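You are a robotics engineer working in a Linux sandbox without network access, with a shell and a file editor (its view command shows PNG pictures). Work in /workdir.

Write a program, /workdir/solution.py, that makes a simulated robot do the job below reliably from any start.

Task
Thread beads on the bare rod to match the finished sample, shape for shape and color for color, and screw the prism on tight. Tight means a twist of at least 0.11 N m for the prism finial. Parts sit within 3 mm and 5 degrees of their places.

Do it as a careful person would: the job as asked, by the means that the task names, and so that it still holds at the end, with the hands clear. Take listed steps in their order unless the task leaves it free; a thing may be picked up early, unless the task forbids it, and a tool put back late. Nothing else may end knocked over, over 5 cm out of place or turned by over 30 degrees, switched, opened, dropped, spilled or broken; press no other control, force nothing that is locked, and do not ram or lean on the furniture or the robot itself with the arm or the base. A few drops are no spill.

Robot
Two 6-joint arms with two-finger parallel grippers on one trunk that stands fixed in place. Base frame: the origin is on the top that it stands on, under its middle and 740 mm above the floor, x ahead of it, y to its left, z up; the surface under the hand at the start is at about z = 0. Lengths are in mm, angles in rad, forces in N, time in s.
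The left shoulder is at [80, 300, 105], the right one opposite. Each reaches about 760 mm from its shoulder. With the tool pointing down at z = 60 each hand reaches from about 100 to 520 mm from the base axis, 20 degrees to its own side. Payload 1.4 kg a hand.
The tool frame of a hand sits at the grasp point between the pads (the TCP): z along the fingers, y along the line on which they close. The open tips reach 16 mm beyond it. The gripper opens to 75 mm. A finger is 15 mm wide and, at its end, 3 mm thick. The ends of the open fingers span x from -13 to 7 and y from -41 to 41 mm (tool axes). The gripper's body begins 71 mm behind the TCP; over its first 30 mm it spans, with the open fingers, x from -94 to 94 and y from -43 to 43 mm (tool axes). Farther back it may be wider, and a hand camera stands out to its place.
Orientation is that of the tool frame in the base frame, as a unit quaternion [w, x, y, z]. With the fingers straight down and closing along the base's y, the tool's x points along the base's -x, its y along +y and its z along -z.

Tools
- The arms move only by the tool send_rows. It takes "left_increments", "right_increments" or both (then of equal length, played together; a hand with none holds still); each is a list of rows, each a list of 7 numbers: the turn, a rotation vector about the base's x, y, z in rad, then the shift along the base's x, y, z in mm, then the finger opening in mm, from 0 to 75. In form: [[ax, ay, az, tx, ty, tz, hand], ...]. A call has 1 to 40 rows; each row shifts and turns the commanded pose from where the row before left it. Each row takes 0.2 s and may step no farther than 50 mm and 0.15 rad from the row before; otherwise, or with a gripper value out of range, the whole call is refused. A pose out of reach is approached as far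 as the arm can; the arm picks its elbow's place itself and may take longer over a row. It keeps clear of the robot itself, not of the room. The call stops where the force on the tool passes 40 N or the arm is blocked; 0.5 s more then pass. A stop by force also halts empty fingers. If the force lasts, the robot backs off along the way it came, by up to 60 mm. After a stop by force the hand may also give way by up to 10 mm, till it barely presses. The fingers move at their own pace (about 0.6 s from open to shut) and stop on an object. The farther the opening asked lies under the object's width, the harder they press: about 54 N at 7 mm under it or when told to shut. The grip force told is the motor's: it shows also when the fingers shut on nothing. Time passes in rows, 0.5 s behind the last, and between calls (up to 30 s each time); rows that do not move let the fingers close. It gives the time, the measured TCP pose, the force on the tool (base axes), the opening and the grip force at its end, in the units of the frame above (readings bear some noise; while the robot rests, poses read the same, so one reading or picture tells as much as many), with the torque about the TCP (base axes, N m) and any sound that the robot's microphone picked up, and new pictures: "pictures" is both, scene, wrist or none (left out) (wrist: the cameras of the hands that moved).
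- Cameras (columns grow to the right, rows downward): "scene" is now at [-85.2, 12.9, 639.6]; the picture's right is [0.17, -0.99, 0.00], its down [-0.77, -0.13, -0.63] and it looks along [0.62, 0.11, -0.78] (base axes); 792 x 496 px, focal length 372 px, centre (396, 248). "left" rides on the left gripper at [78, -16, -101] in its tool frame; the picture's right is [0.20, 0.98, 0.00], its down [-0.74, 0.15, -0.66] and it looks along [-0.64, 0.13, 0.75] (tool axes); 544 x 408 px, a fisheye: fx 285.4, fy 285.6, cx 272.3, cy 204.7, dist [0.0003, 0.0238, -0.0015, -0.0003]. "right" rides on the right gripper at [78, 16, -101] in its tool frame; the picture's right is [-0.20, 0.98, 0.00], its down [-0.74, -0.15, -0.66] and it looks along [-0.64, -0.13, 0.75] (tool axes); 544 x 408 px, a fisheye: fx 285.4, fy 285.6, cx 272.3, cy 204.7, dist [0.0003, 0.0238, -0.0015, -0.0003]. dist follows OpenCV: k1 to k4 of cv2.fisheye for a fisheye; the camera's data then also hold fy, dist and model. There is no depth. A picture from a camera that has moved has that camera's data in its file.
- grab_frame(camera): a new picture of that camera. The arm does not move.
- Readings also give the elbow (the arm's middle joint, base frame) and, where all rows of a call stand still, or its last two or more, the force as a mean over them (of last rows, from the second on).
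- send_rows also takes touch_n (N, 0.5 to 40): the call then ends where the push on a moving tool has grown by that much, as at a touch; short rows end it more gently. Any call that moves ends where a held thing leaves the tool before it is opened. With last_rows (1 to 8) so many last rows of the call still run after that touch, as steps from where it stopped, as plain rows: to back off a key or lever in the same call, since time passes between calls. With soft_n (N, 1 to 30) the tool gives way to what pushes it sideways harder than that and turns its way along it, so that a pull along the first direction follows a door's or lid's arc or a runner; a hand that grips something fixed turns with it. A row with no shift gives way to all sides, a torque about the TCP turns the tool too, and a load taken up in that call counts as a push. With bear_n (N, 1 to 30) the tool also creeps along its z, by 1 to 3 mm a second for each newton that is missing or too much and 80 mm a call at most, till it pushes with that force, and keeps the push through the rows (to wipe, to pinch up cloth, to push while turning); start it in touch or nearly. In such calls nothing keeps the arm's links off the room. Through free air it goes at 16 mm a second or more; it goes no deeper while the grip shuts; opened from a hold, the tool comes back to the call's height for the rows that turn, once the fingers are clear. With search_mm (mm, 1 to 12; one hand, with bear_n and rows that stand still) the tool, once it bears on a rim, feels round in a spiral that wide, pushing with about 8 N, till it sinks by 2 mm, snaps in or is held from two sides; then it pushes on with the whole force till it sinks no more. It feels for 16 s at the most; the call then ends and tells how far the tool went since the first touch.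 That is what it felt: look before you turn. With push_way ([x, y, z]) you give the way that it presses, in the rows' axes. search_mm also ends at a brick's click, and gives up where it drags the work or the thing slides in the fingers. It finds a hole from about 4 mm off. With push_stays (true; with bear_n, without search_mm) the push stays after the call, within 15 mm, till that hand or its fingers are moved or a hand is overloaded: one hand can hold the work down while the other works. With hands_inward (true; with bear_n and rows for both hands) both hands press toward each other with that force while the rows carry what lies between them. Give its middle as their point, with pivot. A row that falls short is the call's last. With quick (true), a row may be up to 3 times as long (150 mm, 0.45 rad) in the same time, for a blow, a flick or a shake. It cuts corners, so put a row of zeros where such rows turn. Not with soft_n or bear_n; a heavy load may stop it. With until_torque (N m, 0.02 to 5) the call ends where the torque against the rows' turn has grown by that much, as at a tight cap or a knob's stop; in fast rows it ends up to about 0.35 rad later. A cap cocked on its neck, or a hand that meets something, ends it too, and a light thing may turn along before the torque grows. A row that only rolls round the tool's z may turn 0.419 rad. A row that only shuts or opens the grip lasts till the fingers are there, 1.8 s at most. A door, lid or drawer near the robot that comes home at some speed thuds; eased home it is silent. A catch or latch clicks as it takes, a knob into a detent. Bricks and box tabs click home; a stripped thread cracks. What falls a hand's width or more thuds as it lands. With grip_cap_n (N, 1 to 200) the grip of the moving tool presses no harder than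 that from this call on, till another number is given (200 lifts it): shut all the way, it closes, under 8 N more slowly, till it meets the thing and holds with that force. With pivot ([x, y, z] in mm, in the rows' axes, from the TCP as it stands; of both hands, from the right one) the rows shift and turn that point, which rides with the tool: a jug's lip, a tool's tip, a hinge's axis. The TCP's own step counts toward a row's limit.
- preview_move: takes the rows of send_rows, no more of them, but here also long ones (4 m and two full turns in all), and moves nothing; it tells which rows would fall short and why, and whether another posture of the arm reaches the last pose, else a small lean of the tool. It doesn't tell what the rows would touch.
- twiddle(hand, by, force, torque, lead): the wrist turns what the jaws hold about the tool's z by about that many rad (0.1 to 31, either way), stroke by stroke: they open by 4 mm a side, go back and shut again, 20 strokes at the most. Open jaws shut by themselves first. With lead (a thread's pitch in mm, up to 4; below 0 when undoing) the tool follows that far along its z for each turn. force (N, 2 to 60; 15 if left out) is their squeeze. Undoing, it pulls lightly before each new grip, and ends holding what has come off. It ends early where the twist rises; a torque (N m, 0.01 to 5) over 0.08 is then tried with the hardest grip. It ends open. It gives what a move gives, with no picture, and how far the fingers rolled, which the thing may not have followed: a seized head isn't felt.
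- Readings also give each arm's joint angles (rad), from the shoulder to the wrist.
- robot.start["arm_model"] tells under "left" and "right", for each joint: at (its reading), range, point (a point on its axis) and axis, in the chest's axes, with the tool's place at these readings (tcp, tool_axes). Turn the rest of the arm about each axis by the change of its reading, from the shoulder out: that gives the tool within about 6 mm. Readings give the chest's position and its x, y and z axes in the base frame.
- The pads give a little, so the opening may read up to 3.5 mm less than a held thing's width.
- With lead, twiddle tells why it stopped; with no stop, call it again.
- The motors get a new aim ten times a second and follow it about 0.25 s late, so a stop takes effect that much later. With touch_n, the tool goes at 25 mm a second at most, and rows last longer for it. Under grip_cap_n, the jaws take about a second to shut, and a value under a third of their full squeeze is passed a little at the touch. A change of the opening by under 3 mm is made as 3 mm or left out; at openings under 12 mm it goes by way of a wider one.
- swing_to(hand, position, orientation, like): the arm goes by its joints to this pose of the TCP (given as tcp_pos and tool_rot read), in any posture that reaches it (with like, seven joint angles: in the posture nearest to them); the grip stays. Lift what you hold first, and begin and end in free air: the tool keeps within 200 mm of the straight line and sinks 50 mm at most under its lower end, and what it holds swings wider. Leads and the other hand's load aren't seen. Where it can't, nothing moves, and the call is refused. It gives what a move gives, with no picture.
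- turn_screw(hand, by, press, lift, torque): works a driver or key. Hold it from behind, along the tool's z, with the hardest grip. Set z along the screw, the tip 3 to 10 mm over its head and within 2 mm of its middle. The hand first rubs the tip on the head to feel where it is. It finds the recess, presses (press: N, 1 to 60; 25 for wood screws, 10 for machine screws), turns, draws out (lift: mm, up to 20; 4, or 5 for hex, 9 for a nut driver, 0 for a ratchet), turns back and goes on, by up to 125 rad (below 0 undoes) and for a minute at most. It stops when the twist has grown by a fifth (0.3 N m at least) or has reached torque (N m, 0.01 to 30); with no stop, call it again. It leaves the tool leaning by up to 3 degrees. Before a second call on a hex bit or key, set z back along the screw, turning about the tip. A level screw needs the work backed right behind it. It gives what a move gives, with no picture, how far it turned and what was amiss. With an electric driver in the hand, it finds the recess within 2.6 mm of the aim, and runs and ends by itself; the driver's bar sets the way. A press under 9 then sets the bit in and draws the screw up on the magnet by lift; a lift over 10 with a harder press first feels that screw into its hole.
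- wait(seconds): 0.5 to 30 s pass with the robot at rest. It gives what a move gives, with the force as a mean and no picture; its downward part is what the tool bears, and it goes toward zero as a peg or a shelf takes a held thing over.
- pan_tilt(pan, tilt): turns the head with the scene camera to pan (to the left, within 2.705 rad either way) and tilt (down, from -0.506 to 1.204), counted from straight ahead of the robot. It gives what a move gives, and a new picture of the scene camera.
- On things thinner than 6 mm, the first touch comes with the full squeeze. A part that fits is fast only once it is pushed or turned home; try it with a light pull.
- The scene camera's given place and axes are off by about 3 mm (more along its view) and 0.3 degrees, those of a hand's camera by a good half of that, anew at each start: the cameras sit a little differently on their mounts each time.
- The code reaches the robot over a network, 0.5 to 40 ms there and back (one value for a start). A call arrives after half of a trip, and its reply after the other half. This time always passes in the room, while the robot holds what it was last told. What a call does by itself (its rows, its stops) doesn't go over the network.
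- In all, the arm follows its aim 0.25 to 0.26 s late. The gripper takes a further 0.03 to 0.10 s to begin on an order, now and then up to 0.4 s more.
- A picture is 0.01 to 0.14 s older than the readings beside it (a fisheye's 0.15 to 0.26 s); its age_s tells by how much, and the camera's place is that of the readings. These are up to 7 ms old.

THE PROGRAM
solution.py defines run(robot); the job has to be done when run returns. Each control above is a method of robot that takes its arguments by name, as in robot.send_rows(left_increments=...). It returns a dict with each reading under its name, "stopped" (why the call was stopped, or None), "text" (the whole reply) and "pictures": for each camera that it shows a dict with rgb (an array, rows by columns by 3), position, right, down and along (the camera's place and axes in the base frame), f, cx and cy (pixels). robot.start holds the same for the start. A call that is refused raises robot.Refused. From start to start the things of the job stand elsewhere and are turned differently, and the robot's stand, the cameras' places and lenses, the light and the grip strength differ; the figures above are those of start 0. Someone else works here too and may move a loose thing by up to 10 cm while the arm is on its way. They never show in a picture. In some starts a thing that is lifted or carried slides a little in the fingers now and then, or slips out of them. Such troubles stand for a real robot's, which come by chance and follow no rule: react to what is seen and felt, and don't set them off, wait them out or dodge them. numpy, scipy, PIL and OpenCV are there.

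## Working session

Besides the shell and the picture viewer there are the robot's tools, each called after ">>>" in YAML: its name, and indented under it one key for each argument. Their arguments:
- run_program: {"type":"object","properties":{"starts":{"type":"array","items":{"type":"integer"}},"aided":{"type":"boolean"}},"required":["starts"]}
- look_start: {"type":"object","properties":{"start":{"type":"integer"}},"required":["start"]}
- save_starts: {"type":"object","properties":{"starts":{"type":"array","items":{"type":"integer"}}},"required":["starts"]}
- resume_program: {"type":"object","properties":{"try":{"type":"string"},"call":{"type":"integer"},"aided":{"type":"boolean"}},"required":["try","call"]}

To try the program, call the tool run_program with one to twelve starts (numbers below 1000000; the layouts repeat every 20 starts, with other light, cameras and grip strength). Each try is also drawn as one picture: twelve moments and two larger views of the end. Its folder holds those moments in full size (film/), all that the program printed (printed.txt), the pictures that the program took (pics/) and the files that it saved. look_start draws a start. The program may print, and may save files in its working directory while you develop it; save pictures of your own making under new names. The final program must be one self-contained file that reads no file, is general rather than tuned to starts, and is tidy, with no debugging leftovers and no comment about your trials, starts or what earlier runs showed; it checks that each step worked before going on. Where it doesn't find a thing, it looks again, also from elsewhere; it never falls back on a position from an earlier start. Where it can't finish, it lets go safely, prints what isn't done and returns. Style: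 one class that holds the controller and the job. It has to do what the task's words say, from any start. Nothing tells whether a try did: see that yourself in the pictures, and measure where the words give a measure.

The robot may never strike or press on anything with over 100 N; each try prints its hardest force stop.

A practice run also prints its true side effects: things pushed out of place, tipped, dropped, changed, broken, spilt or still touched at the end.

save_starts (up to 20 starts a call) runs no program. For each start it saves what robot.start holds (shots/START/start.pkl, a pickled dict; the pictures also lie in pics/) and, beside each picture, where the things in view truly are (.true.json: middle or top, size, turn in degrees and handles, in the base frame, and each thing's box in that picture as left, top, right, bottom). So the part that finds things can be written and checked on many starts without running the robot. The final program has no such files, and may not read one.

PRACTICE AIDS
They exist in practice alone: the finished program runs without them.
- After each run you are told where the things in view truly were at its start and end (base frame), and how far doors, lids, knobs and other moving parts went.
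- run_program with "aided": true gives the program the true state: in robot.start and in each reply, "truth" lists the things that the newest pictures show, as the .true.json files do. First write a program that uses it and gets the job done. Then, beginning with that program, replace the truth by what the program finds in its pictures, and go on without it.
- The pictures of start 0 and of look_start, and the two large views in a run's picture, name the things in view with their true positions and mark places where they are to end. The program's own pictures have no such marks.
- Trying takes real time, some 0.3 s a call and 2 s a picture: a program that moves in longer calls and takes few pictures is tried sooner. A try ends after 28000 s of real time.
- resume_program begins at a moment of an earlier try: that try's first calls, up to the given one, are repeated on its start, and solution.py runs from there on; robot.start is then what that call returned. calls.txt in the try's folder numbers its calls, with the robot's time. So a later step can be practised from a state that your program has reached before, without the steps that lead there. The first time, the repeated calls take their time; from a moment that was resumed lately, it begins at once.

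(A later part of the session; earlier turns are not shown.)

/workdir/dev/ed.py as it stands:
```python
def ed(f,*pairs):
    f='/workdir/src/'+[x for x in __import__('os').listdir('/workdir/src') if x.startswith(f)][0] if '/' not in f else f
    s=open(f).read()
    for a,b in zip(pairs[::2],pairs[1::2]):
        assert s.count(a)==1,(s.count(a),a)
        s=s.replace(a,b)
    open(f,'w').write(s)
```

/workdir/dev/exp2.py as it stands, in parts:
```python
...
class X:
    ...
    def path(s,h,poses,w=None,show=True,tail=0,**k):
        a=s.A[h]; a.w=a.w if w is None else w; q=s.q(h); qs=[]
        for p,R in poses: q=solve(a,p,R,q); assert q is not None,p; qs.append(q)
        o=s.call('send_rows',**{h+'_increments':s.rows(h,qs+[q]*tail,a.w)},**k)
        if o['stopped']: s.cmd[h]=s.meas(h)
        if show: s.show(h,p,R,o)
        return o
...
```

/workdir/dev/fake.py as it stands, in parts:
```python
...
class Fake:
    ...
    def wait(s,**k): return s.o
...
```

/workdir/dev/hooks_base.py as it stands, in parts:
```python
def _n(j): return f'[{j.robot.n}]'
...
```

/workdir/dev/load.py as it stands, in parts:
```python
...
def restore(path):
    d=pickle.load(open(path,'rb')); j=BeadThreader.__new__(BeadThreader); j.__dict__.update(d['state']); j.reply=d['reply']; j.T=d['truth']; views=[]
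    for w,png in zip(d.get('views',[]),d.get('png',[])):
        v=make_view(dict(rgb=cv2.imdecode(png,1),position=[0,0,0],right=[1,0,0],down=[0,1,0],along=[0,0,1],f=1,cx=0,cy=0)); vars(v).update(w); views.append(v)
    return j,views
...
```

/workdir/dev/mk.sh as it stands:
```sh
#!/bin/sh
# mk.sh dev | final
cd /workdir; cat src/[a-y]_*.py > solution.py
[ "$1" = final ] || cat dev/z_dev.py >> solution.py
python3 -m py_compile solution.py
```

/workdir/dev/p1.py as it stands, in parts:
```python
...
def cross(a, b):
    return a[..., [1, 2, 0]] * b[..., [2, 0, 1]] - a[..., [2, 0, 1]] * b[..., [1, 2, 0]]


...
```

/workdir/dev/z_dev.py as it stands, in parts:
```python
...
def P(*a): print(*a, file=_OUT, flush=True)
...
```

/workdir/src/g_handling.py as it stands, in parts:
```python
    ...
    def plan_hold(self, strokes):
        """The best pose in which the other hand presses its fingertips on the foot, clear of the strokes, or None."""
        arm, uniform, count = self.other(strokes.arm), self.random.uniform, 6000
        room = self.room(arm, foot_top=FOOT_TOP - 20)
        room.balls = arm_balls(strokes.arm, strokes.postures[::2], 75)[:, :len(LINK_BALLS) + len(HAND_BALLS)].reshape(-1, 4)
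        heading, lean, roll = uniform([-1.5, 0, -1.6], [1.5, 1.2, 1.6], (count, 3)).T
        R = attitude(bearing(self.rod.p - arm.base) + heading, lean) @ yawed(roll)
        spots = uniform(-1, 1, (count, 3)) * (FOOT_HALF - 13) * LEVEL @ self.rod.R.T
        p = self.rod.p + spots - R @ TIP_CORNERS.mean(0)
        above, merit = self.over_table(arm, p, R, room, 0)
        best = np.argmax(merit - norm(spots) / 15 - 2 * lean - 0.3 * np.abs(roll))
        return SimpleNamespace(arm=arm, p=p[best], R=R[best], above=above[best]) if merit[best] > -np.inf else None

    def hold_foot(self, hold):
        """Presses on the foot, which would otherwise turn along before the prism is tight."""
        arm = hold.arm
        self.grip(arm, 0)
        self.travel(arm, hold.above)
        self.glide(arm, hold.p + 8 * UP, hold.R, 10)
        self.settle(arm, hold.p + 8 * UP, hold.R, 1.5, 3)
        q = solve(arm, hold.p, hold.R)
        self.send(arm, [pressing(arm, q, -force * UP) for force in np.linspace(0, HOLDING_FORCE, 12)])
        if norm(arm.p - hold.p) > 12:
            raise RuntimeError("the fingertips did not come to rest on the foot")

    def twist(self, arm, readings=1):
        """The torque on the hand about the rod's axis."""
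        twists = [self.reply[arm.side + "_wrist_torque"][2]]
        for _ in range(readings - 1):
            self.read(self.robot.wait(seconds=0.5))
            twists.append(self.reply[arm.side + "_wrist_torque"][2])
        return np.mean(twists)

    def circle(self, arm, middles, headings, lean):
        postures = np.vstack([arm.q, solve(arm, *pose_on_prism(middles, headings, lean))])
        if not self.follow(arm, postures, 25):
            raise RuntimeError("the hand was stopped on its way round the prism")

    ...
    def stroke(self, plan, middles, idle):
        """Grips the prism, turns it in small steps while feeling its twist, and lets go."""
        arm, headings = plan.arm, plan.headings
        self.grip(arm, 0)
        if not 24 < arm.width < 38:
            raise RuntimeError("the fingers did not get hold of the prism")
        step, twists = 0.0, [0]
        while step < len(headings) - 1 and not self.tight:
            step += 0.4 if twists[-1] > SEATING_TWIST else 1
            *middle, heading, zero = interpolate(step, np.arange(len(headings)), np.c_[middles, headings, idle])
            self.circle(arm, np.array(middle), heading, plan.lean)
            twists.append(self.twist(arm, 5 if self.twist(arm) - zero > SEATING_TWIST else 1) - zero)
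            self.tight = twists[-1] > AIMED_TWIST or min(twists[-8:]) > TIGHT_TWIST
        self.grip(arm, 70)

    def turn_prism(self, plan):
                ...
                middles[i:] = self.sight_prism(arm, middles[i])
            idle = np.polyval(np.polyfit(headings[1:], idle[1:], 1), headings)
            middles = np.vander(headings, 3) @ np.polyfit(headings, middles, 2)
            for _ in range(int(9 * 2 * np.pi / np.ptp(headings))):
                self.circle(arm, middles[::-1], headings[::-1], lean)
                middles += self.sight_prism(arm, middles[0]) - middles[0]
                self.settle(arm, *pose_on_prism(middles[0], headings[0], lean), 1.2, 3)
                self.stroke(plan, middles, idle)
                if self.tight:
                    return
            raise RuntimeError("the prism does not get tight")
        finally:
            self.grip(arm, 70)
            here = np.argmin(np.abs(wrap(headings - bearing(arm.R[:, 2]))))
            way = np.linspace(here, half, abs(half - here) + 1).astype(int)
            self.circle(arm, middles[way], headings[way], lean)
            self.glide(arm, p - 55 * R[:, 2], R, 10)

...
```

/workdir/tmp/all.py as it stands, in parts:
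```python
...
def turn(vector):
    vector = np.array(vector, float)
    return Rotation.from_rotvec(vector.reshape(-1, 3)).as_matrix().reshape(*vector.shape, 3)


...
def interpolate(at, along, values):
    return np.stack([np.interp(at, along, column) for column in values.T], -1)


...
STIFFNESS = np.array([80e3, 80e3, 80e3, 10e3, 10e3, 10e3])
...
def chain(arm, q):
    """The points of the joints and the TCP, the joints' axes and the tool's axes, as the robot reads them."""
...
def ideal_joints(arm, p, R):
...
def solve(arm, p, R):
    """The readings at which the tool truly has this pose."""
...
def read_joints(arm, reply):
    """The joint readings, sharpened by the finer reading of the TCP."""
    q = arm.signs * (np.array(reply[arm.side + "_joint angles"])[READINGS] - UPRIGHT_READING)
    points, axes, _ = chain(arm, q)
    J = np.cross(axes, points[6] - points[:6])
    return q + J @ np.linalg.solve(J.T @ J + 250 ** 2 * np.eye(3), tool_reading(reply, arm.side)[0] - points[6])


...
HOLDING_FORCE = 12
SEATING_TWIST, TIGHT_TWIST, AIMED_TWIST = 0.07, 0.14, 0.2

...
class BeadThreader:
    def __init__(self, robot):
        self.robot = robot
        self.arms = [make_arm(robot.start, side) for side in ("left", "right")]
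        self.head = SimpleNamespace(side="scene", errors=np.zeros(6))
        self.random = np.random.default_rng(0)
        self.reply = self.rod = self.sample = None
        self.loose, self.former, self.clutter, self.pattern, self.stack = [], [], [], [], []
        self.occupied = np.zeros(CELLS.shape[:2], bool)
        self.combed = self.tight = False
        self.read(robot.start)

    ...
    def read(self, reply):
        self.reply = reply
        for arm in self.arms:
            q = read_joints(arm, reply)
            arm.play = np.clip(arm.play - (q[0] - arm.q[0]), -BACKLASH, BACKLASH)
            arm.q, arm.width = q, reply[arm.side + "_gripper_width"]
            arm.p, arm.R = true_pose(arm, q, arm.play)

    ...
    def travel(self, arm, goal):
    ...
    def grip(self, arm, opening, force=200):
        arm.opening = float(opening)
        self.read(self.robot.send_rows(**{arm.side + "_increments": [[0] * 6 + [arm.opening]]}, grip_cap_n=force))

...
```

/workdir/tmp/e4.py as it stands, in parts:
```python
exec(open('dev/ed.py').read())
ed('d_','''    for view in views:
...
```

View /workdir/runs/021_start4/film.png

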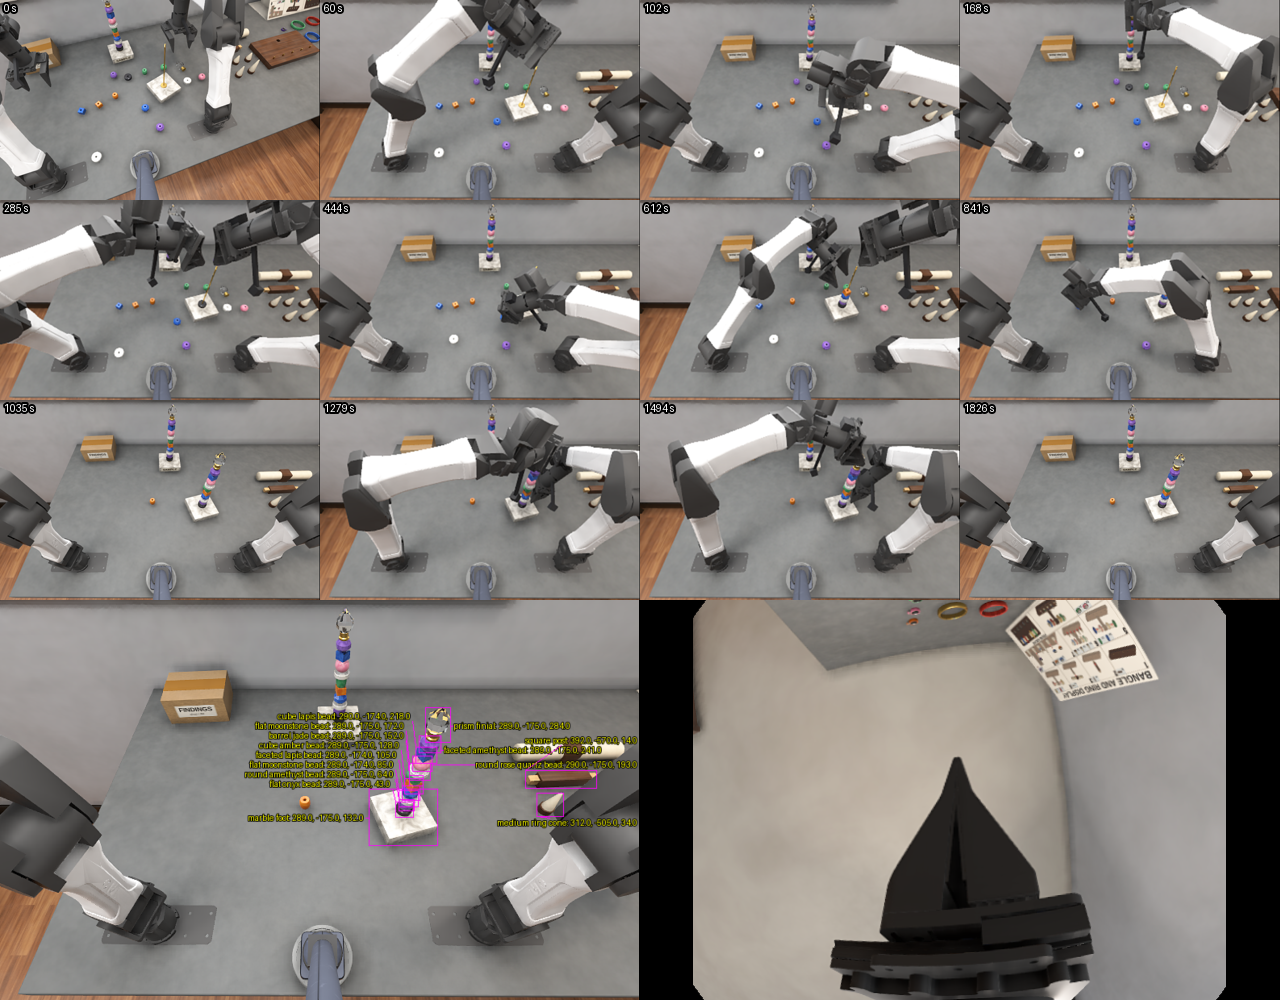

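```bash
cd /workdir && python3 - <<'E'
import pickle,numpy as np
L=pickle.load(open('runs/021_start4/log.pkl','rb'))
w=[o['right_wrist_torque'] for n,k,o in L[600:1000] if n=='wait']; m=[o['right_wrist_torque'] for n,k,o in L[600:1000] if n=='send_rows']
print(np.std(w,0),np.std(m,0),np.mean(w,0))
for i in range(1018,1046):
    n,k,o=L[i]; print(i+1,n,o['t'],o['left_wrist_torque'],o['left_force'],o['left_joint angles'],o['right_force'],len(k.get('left_increments',[])),[ (t['yaw'],t.get('centre')) for t in o.get('truth') or [] if 'prism' in t['name']])
print(L[1030][2]['text']); print([t for t in L[1043][2].get('truth') or [] if 'prism' in t['name'] or 'foot' in t['name']])
E
head -3 runs/021_start4/calls.txt; tail -3 runs/021_start4/calls.txt; ls -l --time-style=full-iso runs/021_start4/st | awk '{print $7,$9}' | head -70 | tr '\n' ' '
```

```text
[0.01969688 0.01957904 0.01831226] [0.02088592 0.0207591  0.02183448] [ 0.03581818  0.08054545 -0.00254545]
1019 send_rows 1776.2 [0.04, 0.02, -0.03] [0.3, -0.5, 0.3] [1.368, 0.571, 0.0, 0.764, 0.913, 2.566, 0.698] [1.1, -2.8, 12.2] 1 [(-173.0, [289.0, -175.0, 284.0])]
1020 send_rows 1777.6 [0.16, 0.03, -0.02] [0.0, -1.1, 1.5] [1.368, 0.559, 0.0, 0.792, 0.887, 2.562, 0.688] [0.0, -1.2, 12.2] 1 [(-174.0, [289.0, -175.0, 284.0])]
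1021 send_rows 1779.5 [0.0, 0.18, -0.01] [1.7, 1.3, 0.2] [1.342, 0.393, 0.0, 1.084, 0.606, 2.41, 0.501] [0.0, -1.4, 12.7] 7 [(177.0, [289.0, -175.0, 284.0])]
1022 send_rows 1781.2 [0.14, 0.15, 0.07] [2.4, -1.8, 1.6] [1.299, 0.288, 0.0, 1.257, 0.442, 2.227, 0.363] [-0.3, -1.2, 11.5] 6 [(168.0, [289.0, -175.0, 284.0])]
1023 send_rows 1782.9 [-0.1, 0.07, 0.07] [0.9, 0.2, 1.8] [1.25, 0.218, 0.0, 1.365, 0.342, 2.032, 0.258] [-0.6, -0.1, 13.0] 6 [(158.0, [289.0, -175.0, 284.0])]
1024 send_rows 1784.8 [-0.07, -0.18, 0.41] [-2.1, -0.3, 1.3] [1.187, 0.171, 0.0, 1.433, 0.284, 1.806, 0.166] [0.0, 0.0, 11.7] 7 [(149.0, [289.0, -175.0, 284.0])]
1025 wait 1785.8 [-0.04, 0.03, 0.19] [-1.5, 0.8, 1.3] [1.187, 0.171, 0.0, 1.433, 0.284, 1.805, 0.164] [0.2, -0.9, 12.1] 0 [(149.0, [289.0, -175.0, 284.0])]
1026 wait 1786.8 [-0.02, 0.06, 0.12] [-0.2, 1.7, 0.7] [1.187, 0.171, 0.0, 1.433, 0.284, 1.805, 0.164] [-0.1, -1.0, 13.4] 0 [(149.0, [289.0, -175.0, 284.0])]
1027 wait 1787.8 [-0.06, 0.06, 0.12] [-0.8, 1.1, 1.7] [1.187, 0.171, 0.0, 1.433, 0.284, 1.803, 0.164] [0.7, -1.5, 11.9] 0 [(149.0, [289.0, -175.0, 284.0])]
1028 wait 1788.8 [-0.03, 0.01, 0.1] [-1.0, 1.6, 1.9] [1.185, 0.171, 0.0, 1.433, 0.284, 1.801, 0.164] [0.1, -1.9, 13.5] 0 [(148.0, [289.0, -175.0, 284.0])]
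1029 send_rows 1790.3 [-0.02, 0.07, 0.24] [-0.9, 2.3, 1.3] [1.164, 0.164, 0.0, 1.443, 0.274, 1.728, 0.136] [-0.6, -2.3, 12.2] 5 [(145.0, [289.0, -175.0, 284.0])]
1030 wait 1791.3 [-0.05, 0.09, 0.18] [-0.9, 2.2, 1.3] [1.164, 0.164, 0.0, 1.443, 0.274, 1.726, 0.134] [0.8, -2.1, 12.8] 0 [(145.0, [289.0, -175.0, 284.0])]
1031 wait 1792.3 [0.0, 0.12, 0.14] [-2.1, 1.8, 2.1] [1.164, 0.164, 0.0, 1.443, 0.274, 1.726, 0.134] [0.5, -1.6, 13.4] 0 [(145.0, [289.0, -175.0, 284.0])]
1032 wait 1793.3 [-0.05, 0.11, 0.17] [-1.3, 2.7, 2.1] [1.164, 0.164, 0.0, 1.443, 0.274, 1.724, 0.134] [0.4, -2.0, 12.9] 0 [(145.0, [289.0, -175.0, 284.0])]
1033 wait 1794.3 [-0.04, 0.09, 0.12] [-1.5, 2.8, 1.6] [1.164, 0.164, 0.0, 1.443, 0.274, 1.724, 0.134] [1.2, -2.5, 13.8] 0 [(145.0, [289.0, -175.0, 284.0])]
1034 send_rows 1795.8 [-0.14, -0.02, 0.32] [-1.6, 0.9, 2.0] [1.138, 0.159, 0.0, 1.449, 0.274, 1.639, 0.103] [-1.2, 0.5, 11.9] 5 [(142.0, [289.0, -175.0, 284.0])]
1035 wait 1796.8 [-0.01, 0.11, 0.23] [-1.1, 2.1, 1.9] [1.138, 0.159, 0.0, 1.449, 0.274, 1.634, 0.103] [0.3, 0.0, 12.1] 0 [(142.0, [289.0, -175.0, 284.0])]
1036 wait 1797.8 [-0.01, 0.11, 0.17] [-1.3, 1.9, 1.1] [1.136, 0.159, 0.0, 1.449, 0.274, 1.632, 0.103] [0.0, -1.8, 12.1] 0 [(141.0, [289.0, -175.0, 284.0])]
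1037 wait 1798.8 [0.02, 0.12, 0.18] [-1.7, 1.7, 2.2] [1.136, 0.159, 0.0, 1.449, 0.274, 1.632, 0.101] [0.5, -1.5, 12.1] 0 [(141.0, [289.0, -175.0, 284.0])]
1038 wait 1799.8 [-0.02, 0.14, 0.12] [-0.4, 2.0, 2.0] [1.136, 0.159, 0.0, 1.449, 0.274, 1.63, 0.101] [0.2, -1.9, 12.7] 0 [(141.0, [289.0, -175.0, 284.0])]
1039 send_rows 1801.3 [0.01, 0.07, 0.31] [-1.9, 2.2, 1.5] [1.11, 0.159, 0.0, 1.45, 0.272, 1.545, 0.072] [-0.4, 0.0, 10.5] 5 [(138.0, [289.0, -175.0, 284.0])]
1040 wait 1802.3 [-0.01, 0.08, 0.26] [-1.8, 2.2, 1.5] [1.11, 0.157, 0.0, 1.45, 0.272, 1.541, 0.072] [0.0, -1.0, 11.4] 0 [(138.0, [289.0, -175.0, 284.0])]
1041 wait 1803.3 [-0.03, 0.1, 0.17] [-1.2, 2.1, 1.2] [1.11, 0.157, 0.0, 1.45, 0.272, 1.539, 0.07] [0.0, -0.4, 12.2] 0 [(138.0, [289.0, -175.0, 284.0])]
1042 wait 1804.3 [-0.05, 0.05, 0.19] [-0.8, 2.2, 0.7] [1.108, 0.157, 0.0, 1.45, 0.272, 1.538, 0.07] [0.9, -1.3, 12.8] 0 [(138.0, [289.0, -175.0, 284.0])]
1043 wait 1805.4 [-0.11, 0.05, 0.14] [-1.1, 1.6, 0.8] [1.108, 0.157, 0.0, 1.45, 0.272, 1.538, 0.07] [0.0, -0.5, 12.8] 0 [(138.0, [289.0, -175.0, 284.0])]
1044 send_rows 1806.3 [0.01, -0.01, 0.0] [-0.2, -0.4, 0.8] [1.11, 0.159, 0.0, 1.45, 0.274, 1.527, 0.061] [-0.1, -2.3, 11.6] 1 [(138.0, [289.0, -175.0, 284.0])]
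1045 send_rows 1807.0 [0.01, -0.02, 0.04] [-0.5, -0.2, 0.4] [1.11, 0.159, 0.0, 1.45, 0.274, 1.525, 0.061] [-1.1, -1.3, 12.1] 1 [(138.0, [289.0, -175.0, 284.0])]
1046 send_rows 1808.3 [0.02, 0.05, -0.03] [0.0, 0.2, 0.4] [1.115, 0.157, 0.0, 1.456, 0.269, 1.552, 0.065] [0.2, -1.0, 12.6] 4 [(138.0, [289.0, -175.0, 284.0])]
t: 1792.3
left_tcp_pos: [285.6, -173.7, 301.7]
left_tool_rot: [0.505, 0.358, 0.724, -0.305]
left_force: [-2.1, 1.8, 2.1]
left_mean force: [-1.6, 1.96, 1.67]
left_wrist_torque: [0.0, 0.12, 0.14]
left_gripper_width: 30.7
left_grasp_force: 53.3
left_joint angles: [1.164, 0.164, 0.0, 1.443, 0.274, 1.726, 0.134]
left_elbow: [85.1, 241.9, 366.0]
right_tcp_pos: [302.6, -221.7, 46.1]
right_tool_rot: [0.044, 0.009, 0.981, 0.187]
right_force: [0.5, -1.6, 13.4]
right_mean force: [0.96, -2.07, 13.12]
right_wrist_torque: [0.04, 0.07, -0.02]
right_gripper_width: 0.0
right_grasp_force: 37.1
right_joint angles: [0.058, 0.031, 0.0, 2.152, 0.84, 1.201, 0.098]
right_elbow: [87.9, -298.1, 369.0]
chest position: [-0.1, -0.0, 104.9]
chest axes: [[1.0, 0.0, 0.0002], [0.0, 1.0, -0.0001], [-0.0002, 0.0001, 1.0]]
head pan, tilt: [0.0, 0.977]
[{'name': 'marble foot', 'centre': [289.0, -175.0, 132.0], 'size': [110.0, 110.0, 264.0], 'yaw': 107.0, 'tilt': 0, 'foot_top_z': [0.0, 264.0]}, {'name': 'prism finial', 'centre': [289.0, -175.0, 284.0], 'size': [34.0, 34.0, 60.0], 'yaw': 138.0, 'tilt': 0, 'foot_top_z': [254.0, 314.0]}]
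1 3.5 s send_rows
2 7.0 s send_rows
3 10.8 s send_rows
1049 1815.4 s send_rows
1050 1821.7 s send_rows
1051 1826.0 s send_rows
  09:07:08.315024085 0585_look.pkl 09:08:23.047020729 0598_look.pkl 09:08:38.831020020 0603_look.pkl 09:08:54.115019333 0608_look.pkl 09:09:09.219018655 0613_look.pkl 09:09:23.439018016 0618_look.pkl 09:09:37.015017407 0623_look.pkl 09:09:51.131016773 0628_look.pkl 09:10:05.895016110 0633_look.pkl 09:10:20.627015448 0638_look.pkl 09:10:35.491014781 0643_look.pkl 09:10:51.395014066 0648_look.pkl 09:11:18.531012848 0651_look.pkl 09:11:26.443012492 0654_stroke.pkl 09:13:39.591006513 0669_look.pkl 09:13:47.239006169 0672_stroke.pkl 09:15:47.011000791 0687_look.pkl 09:15:54.123000471 0690_stroke.pkl 09:17:43.062995579 0705_look.pkl 09:17:43.078995578 0705_stroke.pkl 09:19:29.690990790 0720_look.pkl 09:19:29.706990790 0720_stroke.pkl 09:21:16.530985992 0735_look.pkl 09:21:16.554985991 0735_stroke.pkl 09:23:08.322980972 0750_look.pkl 09:23:10.646980867 0751_stroke.pkl 09:25:07.050975640 0766_look.pkl 09:25:11.578975436 0768_stroke.pkl 09:27:07.818970216 0783_look.pkl 09:27:14.486969917 0786_stroke.pkl 09:28:49.490965650 0801_look.pkl 09:28:51.858965544 0802_stroke.pkl 09:30:36.446960847 0817_look.pkl 09:30:42.426960578 0820_stroke.pkl 09:32:32.414955639 0835_look.pkl 09:32:32.430955638 0835_stroke.pkl 09:34:23.422950654 0850_look.pkl 09:34:23.446950653 0850_stroke.pkl 09:36:07.402945984 0865_look.pkl 09:36:14.142945681 0868_stroke.pkl 09:37:55.986941108 0883_look.pkl 09:37:56.002941107 0883_stroke.pkl 09:39:47.954936079 0898_look.pkl 09:39:50.846935950 0899_stroke.pkl 09:41:34.826931280 0914_look.pkl 09:41:36.958931184 0915_stroke.pkl 09:43:20.846926519 0930_look.pkl 09:43:22.770926432 0931_stroke.pkl 09:45:03.514921908 0946_look.pkl 09:45:03.526921907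 0946_stroke.pkl 09:46:51.306917067 0965_look.pkl 09:46:51.322917066 0965_stroke.pkl 09:48:15.362913292 0980_look.pkl 09:48:15.382913291 0980_stroke.pkl 09:49:43.170909349 0995_look.pkl 09:49:48.882909092 0998_stroke.pkl 09:52:02.518903091 1017_look.pkl 09:52:05.810902943 1019_stroke.pkl 
```

```bash
cd /workdir && cat > dev/lag.py <<'E'
exec(open('/workdir/dev/load.py').read())
run,h,a0,a1=sys.argv[1],sys.argv[2],int(sys.argv[3]),int(sys.argv[4])
L=pickle.load(open(f'/workdir/runs/{run}/log.pkl','rb'))
f=[f for f in sorted(glob.glob(f'/workdir/runs/{run}/st/*.pkl')) if int(os.path.basename(f)[:4])<=a0][-1]; n0=int(os.path.basename(f)[:4])
j,_=restore(f); a=[x for x in j.arms if x.side==h][0]; p,R=getattr(a,'command',a.aim); T={}
for i in range(n0,min(a1,len(L))):
    n,k,o=L[i]
    for row in k.get(h+'_increments',[]): p,R=p+row[3:6],turn(row[:3])@R
    for t in o.get('truth') or []: T[t['name']]=t
    if i+1>=a0 and h+'_tcp_pos' in o:
        q=read_joints(a,o); lag=ideal_joints(a,p,R)-q; pts,ax,_=chain(a,q); J=np.c_[np.cross(ax,pts[6]-pts[:6])/1000,ax]
        w=-np.linalg.solve(J,lag*STIFFNESS/1000)
        print(i+1,n[:4],(lag*1000).round(),w,o[h+'_force'],o[h+'_wrist_torque'],T['prism finial']['yaw']-T['marble foot']['yaw'] if len({'prism finial','marble foot'}&set(T))==2 else '')
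E
python3 dev/lag.py 021_start4 left 997 1046
```

```text
997 send [-10.   6. -13.  14. -14.  -8.] [  2.46  15.53 -12.74  -3.19  -3.65  -3.85] [-0.3, 0.3, -0.6] [0.01, -0.02, 0.02] -180.0
998 send [-10.   4. -12.  15. -13.  -9.] [  2.45  13.81 -11.5   -2.86  -3.32  -3.5 ] [0.2, 1.0, -1.8] [0.0, -0.02, -0.05] -180.0
999 send [-11.  -2.   2.   8. -16.  -7.] [ 2.56 -2.28  1.87  0.42  0.72  0.14] [1.0, -0.4, 0.1] [-0.14, 0.11, -0.03] -181.0
1000 send [ -8. -14.  19. -11.   3.  12.] [  3.1  -15.93  12.74   3.44   3.85   2.77] [-0.3, -0.5, 0.3] [-0.14, 0.07, 0.02] -190.0
1001 send [ -6. -13.  16.  -7.   7.  13.] [  3.3  -11.51   8.99   2.62   2.45   1.5 ] [-0.1, -1.1, 0.7] [-0.1, 0.26, 0.03] -200.0
1002 send [ -4. -11.  12.  -2.   8.  12.] [ 2.99 -8.07  6.14  1.9   1.48  0.72] [0.4, -0.9, 0.5] [-0.15, 0.18, 0.02] -210.0
1003 send [-6. -9.  9.  0.  6. 13.] [ 3.32 -5.47  4.27  1.35  1.01  0.18] [1.1, -2.9, 2.0] [0.29, 0.31, 0.0] -220.0
1004 send [-4. -9.  6.  4.  7. 15.] [ 2.65 -4.18  2.77  0.94  0.63  0.01] [-0.1, 0.1, -1.2] [-0.13, 0.06, 0.03] -230.0
1005 send [-4. -5. -1. 11.  7. 15.] [ 1.18 -0.89 -0.41 -0.14  0.17 -0.01] [1.0, -1.4, -0.8] [-0.08, 0.31, 0.05] -241.0
1006 send [-2. -1. -8. 20. 17. 22.] [-2.05  2.44 -4.24 -1.55 -0.2   0.59] [1.2, -2.3, -1.3] [0.0, 0.35, 0.03] -250.0
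1007 send [-3. -5.  2.  8.  9. 16.] [ 1.84 -2.13  1.23  0.39  0.28 -0.16] [-0.5, -0.1, 0.4] [-0.02, 0.21, 0.04] -261.0
1008 send [-0. -5.  9. -0. 19. 16.] [ 4.25 -5.22  5.28  1.96  0.22 -0.8 ] [2.0, -1.4, 1.0] [0.08, 0.27, 0.08] -270.0
1009 wait [-2. -6.  9. -0. 19. 16.] [ 4.44 -5.07  5.22  1.94  0.25 -0.82] [-0.2, -0.4, 1.2] [0.2, 0.36, 0.05] -271.0
1010 wait [-2. -6.  9. -0. 19. 16.] [ 4.44 -5.07  5.22  1.94  0.25 -0.82] [1.5, -1.0, 0.4] [0.27, 0.41, 0.05] -271.0
1011 wait [-2. -6.  9. -0. 19. 16.] [ 4.44 -5.07  5.22  1.94  0.25 -0.82] [0.7, -1.3, 1.6] [0.29, 0.33, 0.03] -271.0
1012 wait [-2. -6.  9. -0. 19. 16.] [ 4.44 -5.07  5.22  1.94  0.25 -0.82] [0.5, -1.7, 0.2] [0.22, 0.36, 0.06] -271.0
1013 send [-0. -6. 15. -5. 29. 17.] [ 11.41 -10.21  12.88   4.93  -0.04  -3.03] [0.8, -0.8, -0.4] [0.24, 0.34, 0.04] -280.0
1014 send [-2. -5. 10. -5.  8. -1.] [ 9.03 -6.77  9.08  3.58 -0.11 -2.58] [0.4, -0.2, 0.7] [-0.01, -0.01, 0.05] -280.0
1015 send [-11.  -5.   8.  -5. -11.  -5.] [ 2.29 -9.81  8.46  2.05  2.75  2.04] [-0.1, 3.4, -1.3] [-0.04, 0.02, -0.03] -280.0
1016 wait [ -9.  -5.   9.  -3. -11.  -5.] [  1.94 -10.71   9.16   2.21   2.89   2.22] [-0.4, 1.7, -0.9] [-0.03, -0.01, -0.01] -280.0
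1018 send [-10. -11.  23. -10. -12.  -5.] [  2.09 -27.36  23.05   5.61   7.02   6.  ] [-0.7, 0.1, -0.8] [-0.02, 0.0, 0.01] -280.0
1019 send [ -8. -18.  30. -18.  -8.  -2.] [  1.18 -37.52  30.56   7.64   9.31   8.47] [0.3, -0.5, 0.3] [0.04, 0.02, -0.03] -280.0
1020 send [ -8.  -5.   3.   8. -12. -12.] [ 2.26 -4.32  2.9   0.79  0.93  0.54] [0.0, -1.1, 1.5] [0.16, 0.03, -0.02] -281.0
1021 send [ -4. -16.  19. -10.   3.   3.] [  2.5  -16.29  12.42   3.47   3.6    2.79] [1.7, 1.3, 0.2] [0.0, 0.18, -0.01] 70.0
1022 send [ -5. -16.  17.  -9.  12.   8.] [  3.27 -12.92   9.71   2.92   2.56   1.72] [2.4, -1.8, 1.6] [0.14, 0.15, 0.07] 61.0
1023 send [ -1. -15.  14.  -3.  25.  11.] [  2.52 -10.37   7.12   2.33   1.6    1.21] [0.9, 0.2, 1.8] [-0.1, 0.07, 0.07] 51.0
1024 send [-2. -9.  5.  4. 19. 11.] [ 1.66 -4.42  2.35  0.87  0.53  0.4 ] [-2.1, -0.3, 1.3] [-0.07, -0.18, 0.41] 42.0
1025 wait [ -2. -10.   5.   4.  18.   9.] [ 1.74 -4.52  2.37  0.89  0.52  0.38] [-1.5, 0.8, 1.3] [-0.04, 0.03, 0.19] 42.0
1026 wait [ -2. -10.   5.   4.  18.   9.] [ 1.74 -4.52  2.37  0.89  0.52  0.38] [-0.2, 1.7, 0.7] [-0.02, 0.06, 0.12] 42.0
1027 wait [ -3. -10.   5.   4.  16.   9.] [ 1.87 -4.44  2.36  0.87  0.54  0.34] [-0.8, 1.1, 1.7] [-0.06, 0.06, 0.12] 42.0
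1028 wait [ -4. -10.   5.   4.  14.   9.] [ 2.1  -4.31  2.35  0.86  0.56  0.28] [-1.0, 1.6, 1.9] [-0.03, 0.01, 0.1] 41.0
1029 send [  1. -11.   7.   4.  31.  15.] [ 1.32 -6.12  3.39  1.26  0.61  0.66] [-0.9, 2.3, 1.3] [-0.02, 0.07, 0.24] 38.0
1030 wait [  1. -11.   7.   4.  29.  13.] [ 1.45 -6.06  3.39  1.26  0.6   0.61] [-0.9, 2.2, 1.3] [-0.05, 0.09, 0.18] 38.0
1031 wait [  1. -11.   7.   4.  29.  13.] [ 1.49 -6.08  3.41  1.27  0.61  0.61] [-2.1, 1.8, 2.1] [0.0, 0.12, 0.14] 38.0
1032 wait [  0. -11.   7.   4.  27.  13.] [ 1.63 -6.07  3.44  1.27  0.63  0.57] [-1.3, 2.7, 2.1] [-0.05, 0.11, 0.17] 38.0
1033 wait [  0. -11.   7.   4.  27.  13.] [ 1.63 -6.07  3.44  1.27  0.63  0.57] [-1.5, 2.8, 1.6] [-0.04, 0.09, 0.12] 38.0
1034 send [  2. -11.   9.  -1.  33.  15.] [ 1.63 -6.6   4.31  1.56  0.7   0.6 ] [-1.6, 0.9, 2.0] [-0.14, -0.02, 0.32] 35.0
1035 wait [  0. -11.   9.  -1.  28.  15.] [ 1.98 -6.49  4.28  1.54  0.74  0.5 ] [-1.1, 2.1, 1.9] [-0.01, 0.11, 0.23] 35.0
1036 wait [ -1. -11.   9.  -1.  26.  15.] [ 2.22 -6.37  4.28  1.52  0.77  0.44] [-1.3, 1.9, 1.1] [-0.01, 0.11, 0.17] 34.0
1037 wait [ -0. -11.   9.  -1.  26.  13.] [ 2.21 -6.38  4.29  1.53  0.75  0.43] [-1.7, 1.7, 2.2] [0.02, 0.12, 0.18] 34.0
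1038 wait [ -1. -11.   9.  -1.  24.  13.] [ 2.35 -6.31  4.28  1.53  0.77  0.39] [-0.4, 2.0, 2.0] [-0.02, 0.14, 0.12] 34.0
1039 send [  0. -11.   9.  -1.  30.  17.] [ 2.1  -6.26  4.13  1.5   0.68  0.41] [-1.9, 2.2, 1.5] [0.01, 0.07, 0.31] 31.0
1040 wait [ -1. -10.   8.  -1.  26.  17.] [ 2.19 -5.76  3.87  1.39  0.67  0.33] [-1.8, 2.2, 1.5] [-0.01, 0.08, 0.26] 31.0
1041 wait [ -1. -10.   8.  -1.  24.  15.] [ 2.32 -5.71  3.88  1.39  0.67  0.29] [-1.2, 2.1, 1.2] [-0.03, 0.1, 0.17] 31.0
1042 wait [ -2. -10.   8.  -1.  23.  15.] [ 2.46 -5.61  3.86  1.38  0.69  0.25] [-0.8, 2.2, 0.7] [-0.05, 0.05, 0.19] 31.0
1043 wait [ -2. -10.   8.  -1.  23.  15.] [ 2.46 -5.61  3.86  1.38  0.69  0.25] [-1.1, 1.6, 0.8] [-0.11, 0.05, 0.14] 31.0
1044 send [ -1. -11.   9.  -2.  12.   6.] [ 2.84 -6.03  4.27  1.56  0.71  0.08] [-0.2, -0.4, 0.8] [0.01, -0.01, 0.0] 31.0
1045 send [ -1. -11.   9.  -2.  10.   6.] [ 2.94 -5.95  4.26  1.54  0.72  0.04] [-0.5, -0.2, 0.4] [0.01, -0.02, 0.04] 31.0
1046 send [-9. -9.  2.  2. -9. -6.] [ 3.62 -2.5   1.46  0.59  0.46 -0.44] [0.0, 0.2, 0.4] [0.02, 0.05, -0.03] 31.0
```

```bash
cd /workdir && ls -l --time-style=full-iso runs/020_start4/st | awk 'NR%6==0{print substr($7,1,8),$9}' | tr '\n' ' '; sed -n '100p;300p;581p;996p;1254p' runs/020_start4/calls.txt
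```

```text
07:29:19 0019_look.pkl 07:30:03 0035_look.pkl 07:30:45 0054_look.pkl 07:31:30 0070_look.pkl 07:31:53 0085_look.pkl 07:32:40 0121_mark.pkl 07:33:28 0158_look.pkl 07:34:10 0185_look.pkl 07:34:55 0222_look.pkl 07:35:45 0260_mark.pkl 07:36:24 0279_look.pkl 07:37:11 0306_look.pkl 07:37:58 0340_look.pkl 07:38:47 0378_look.pkl 07:39:48 0415_mark.pkl 07:40:48 0452_look.pkl 07:41:35 0487_look.pkl 07:42:18 0514_look.pkl 07:42:59 0549_look.pkl 07:44:16 0585_look.pkl 07:44:39 0618_look.pkl 07:44:55 0646_look.pkl 07:54:09 0743_look.pkl 08:02:21 0842_look.pkl 08:10:46 0944_look.pkl 08:27:04 1178_look.pkl 100 211.2 s send_rows
300 569.4 s send_rows
581 1022.7 s grab_frame
996 1729.0 s send_rows
1254 2047.2 s grab_frame
```

```bash
cd /workdir && python3 - <<'E'
exec(open('dev/ed.py').read())
ed('g_','''        step, twists = 0.0, [0]
        while step < len(headings) - 1 and not self.tight:
            step += 0.4 if twists[-1] > SEATING_TWIST else 1
            *middle, heading, zero = interpolate(step, np.arange(len(headings)), np.c_[middles, headings, idle])
            self.circle(arm, np.array(middle), heading, plan.lean)
            twists.append(self.twist(arm, 5 if self.twist(arm) - zero > SEATING_TWIST else 1) - zero)
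            self.tight = twists[-1] > AIMED_TWIST or min(twists[-8:]) > TIGHT_TWIST
''','''        done, last = 0.0, len(headings) - 1
        while done < last and not self.tight():
            steps = np.linspace(done, min(last, done + (0.7 if max(self.twists[-2:]) > SEATING_TWIST else 2.8)), 4)[1:]
            way, done = interpolate(steps, np.arange(last + 1), np.c_[middles, headings, idle]), steps[-1]
            self.circle(arm, way[:, :3], way[:, 3], plan.lean)
            self.twists.append(self.twist(arm) - way[-1, 4])
            if self.twists[-1] > SEATING_TWIST:
                self.read(self.robot.wait(seconds=2.5))
                self.twists[-1] = self.twist(arm, 4) - way[-1, 4]
''','''                if self.tight:
''','''                if self.tight():
''','''    def circle(self''','''    def tight(self):
        """Whether the lasting twist has reached its aim, or has long stayed over what is needed."""
        return np.mean(self.twists[-2:]) > AIMED_TWIST or min(self.twists[-8:]) > TIGHT_TWIST

    def circle(self''','''        self.grip(arm, 0)
        self.travel(arm, hold.above)''','''        arm.opening = 4.0
        self.travel(arm, hold.above)''','p, R, room, 0)','p, R, room, 4)')
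ed('f_','self.combed = self.tight = False','self.combed, self.twists = False, [0.0]','0.07, 0.14, 0.2','0.07, 0.14, 0.18')
E
cat > dev/hooks.py <<'E'
exec(open('/workdir/dev/hooks_base.py').read())
_tight = BeadThreader.tight
def _t(j):
    if not hasattr(j, 'was') and _tight(j): j.was = len(j.twists); P(_n(j), 'TIGHT', np.array(j.twists[-12:]) * 100)
    return hasattr(j, 'was') and (len(j.twists) > j.was + 22 or any('crack' in o.get('text', '') for _, _, o in j.robot.log[-8:]))
BeadThreader.tight = _t
def main(r): BeadThreader(r).run()
E
sh dev/mk.sh dev
```

```text
(no output)
```

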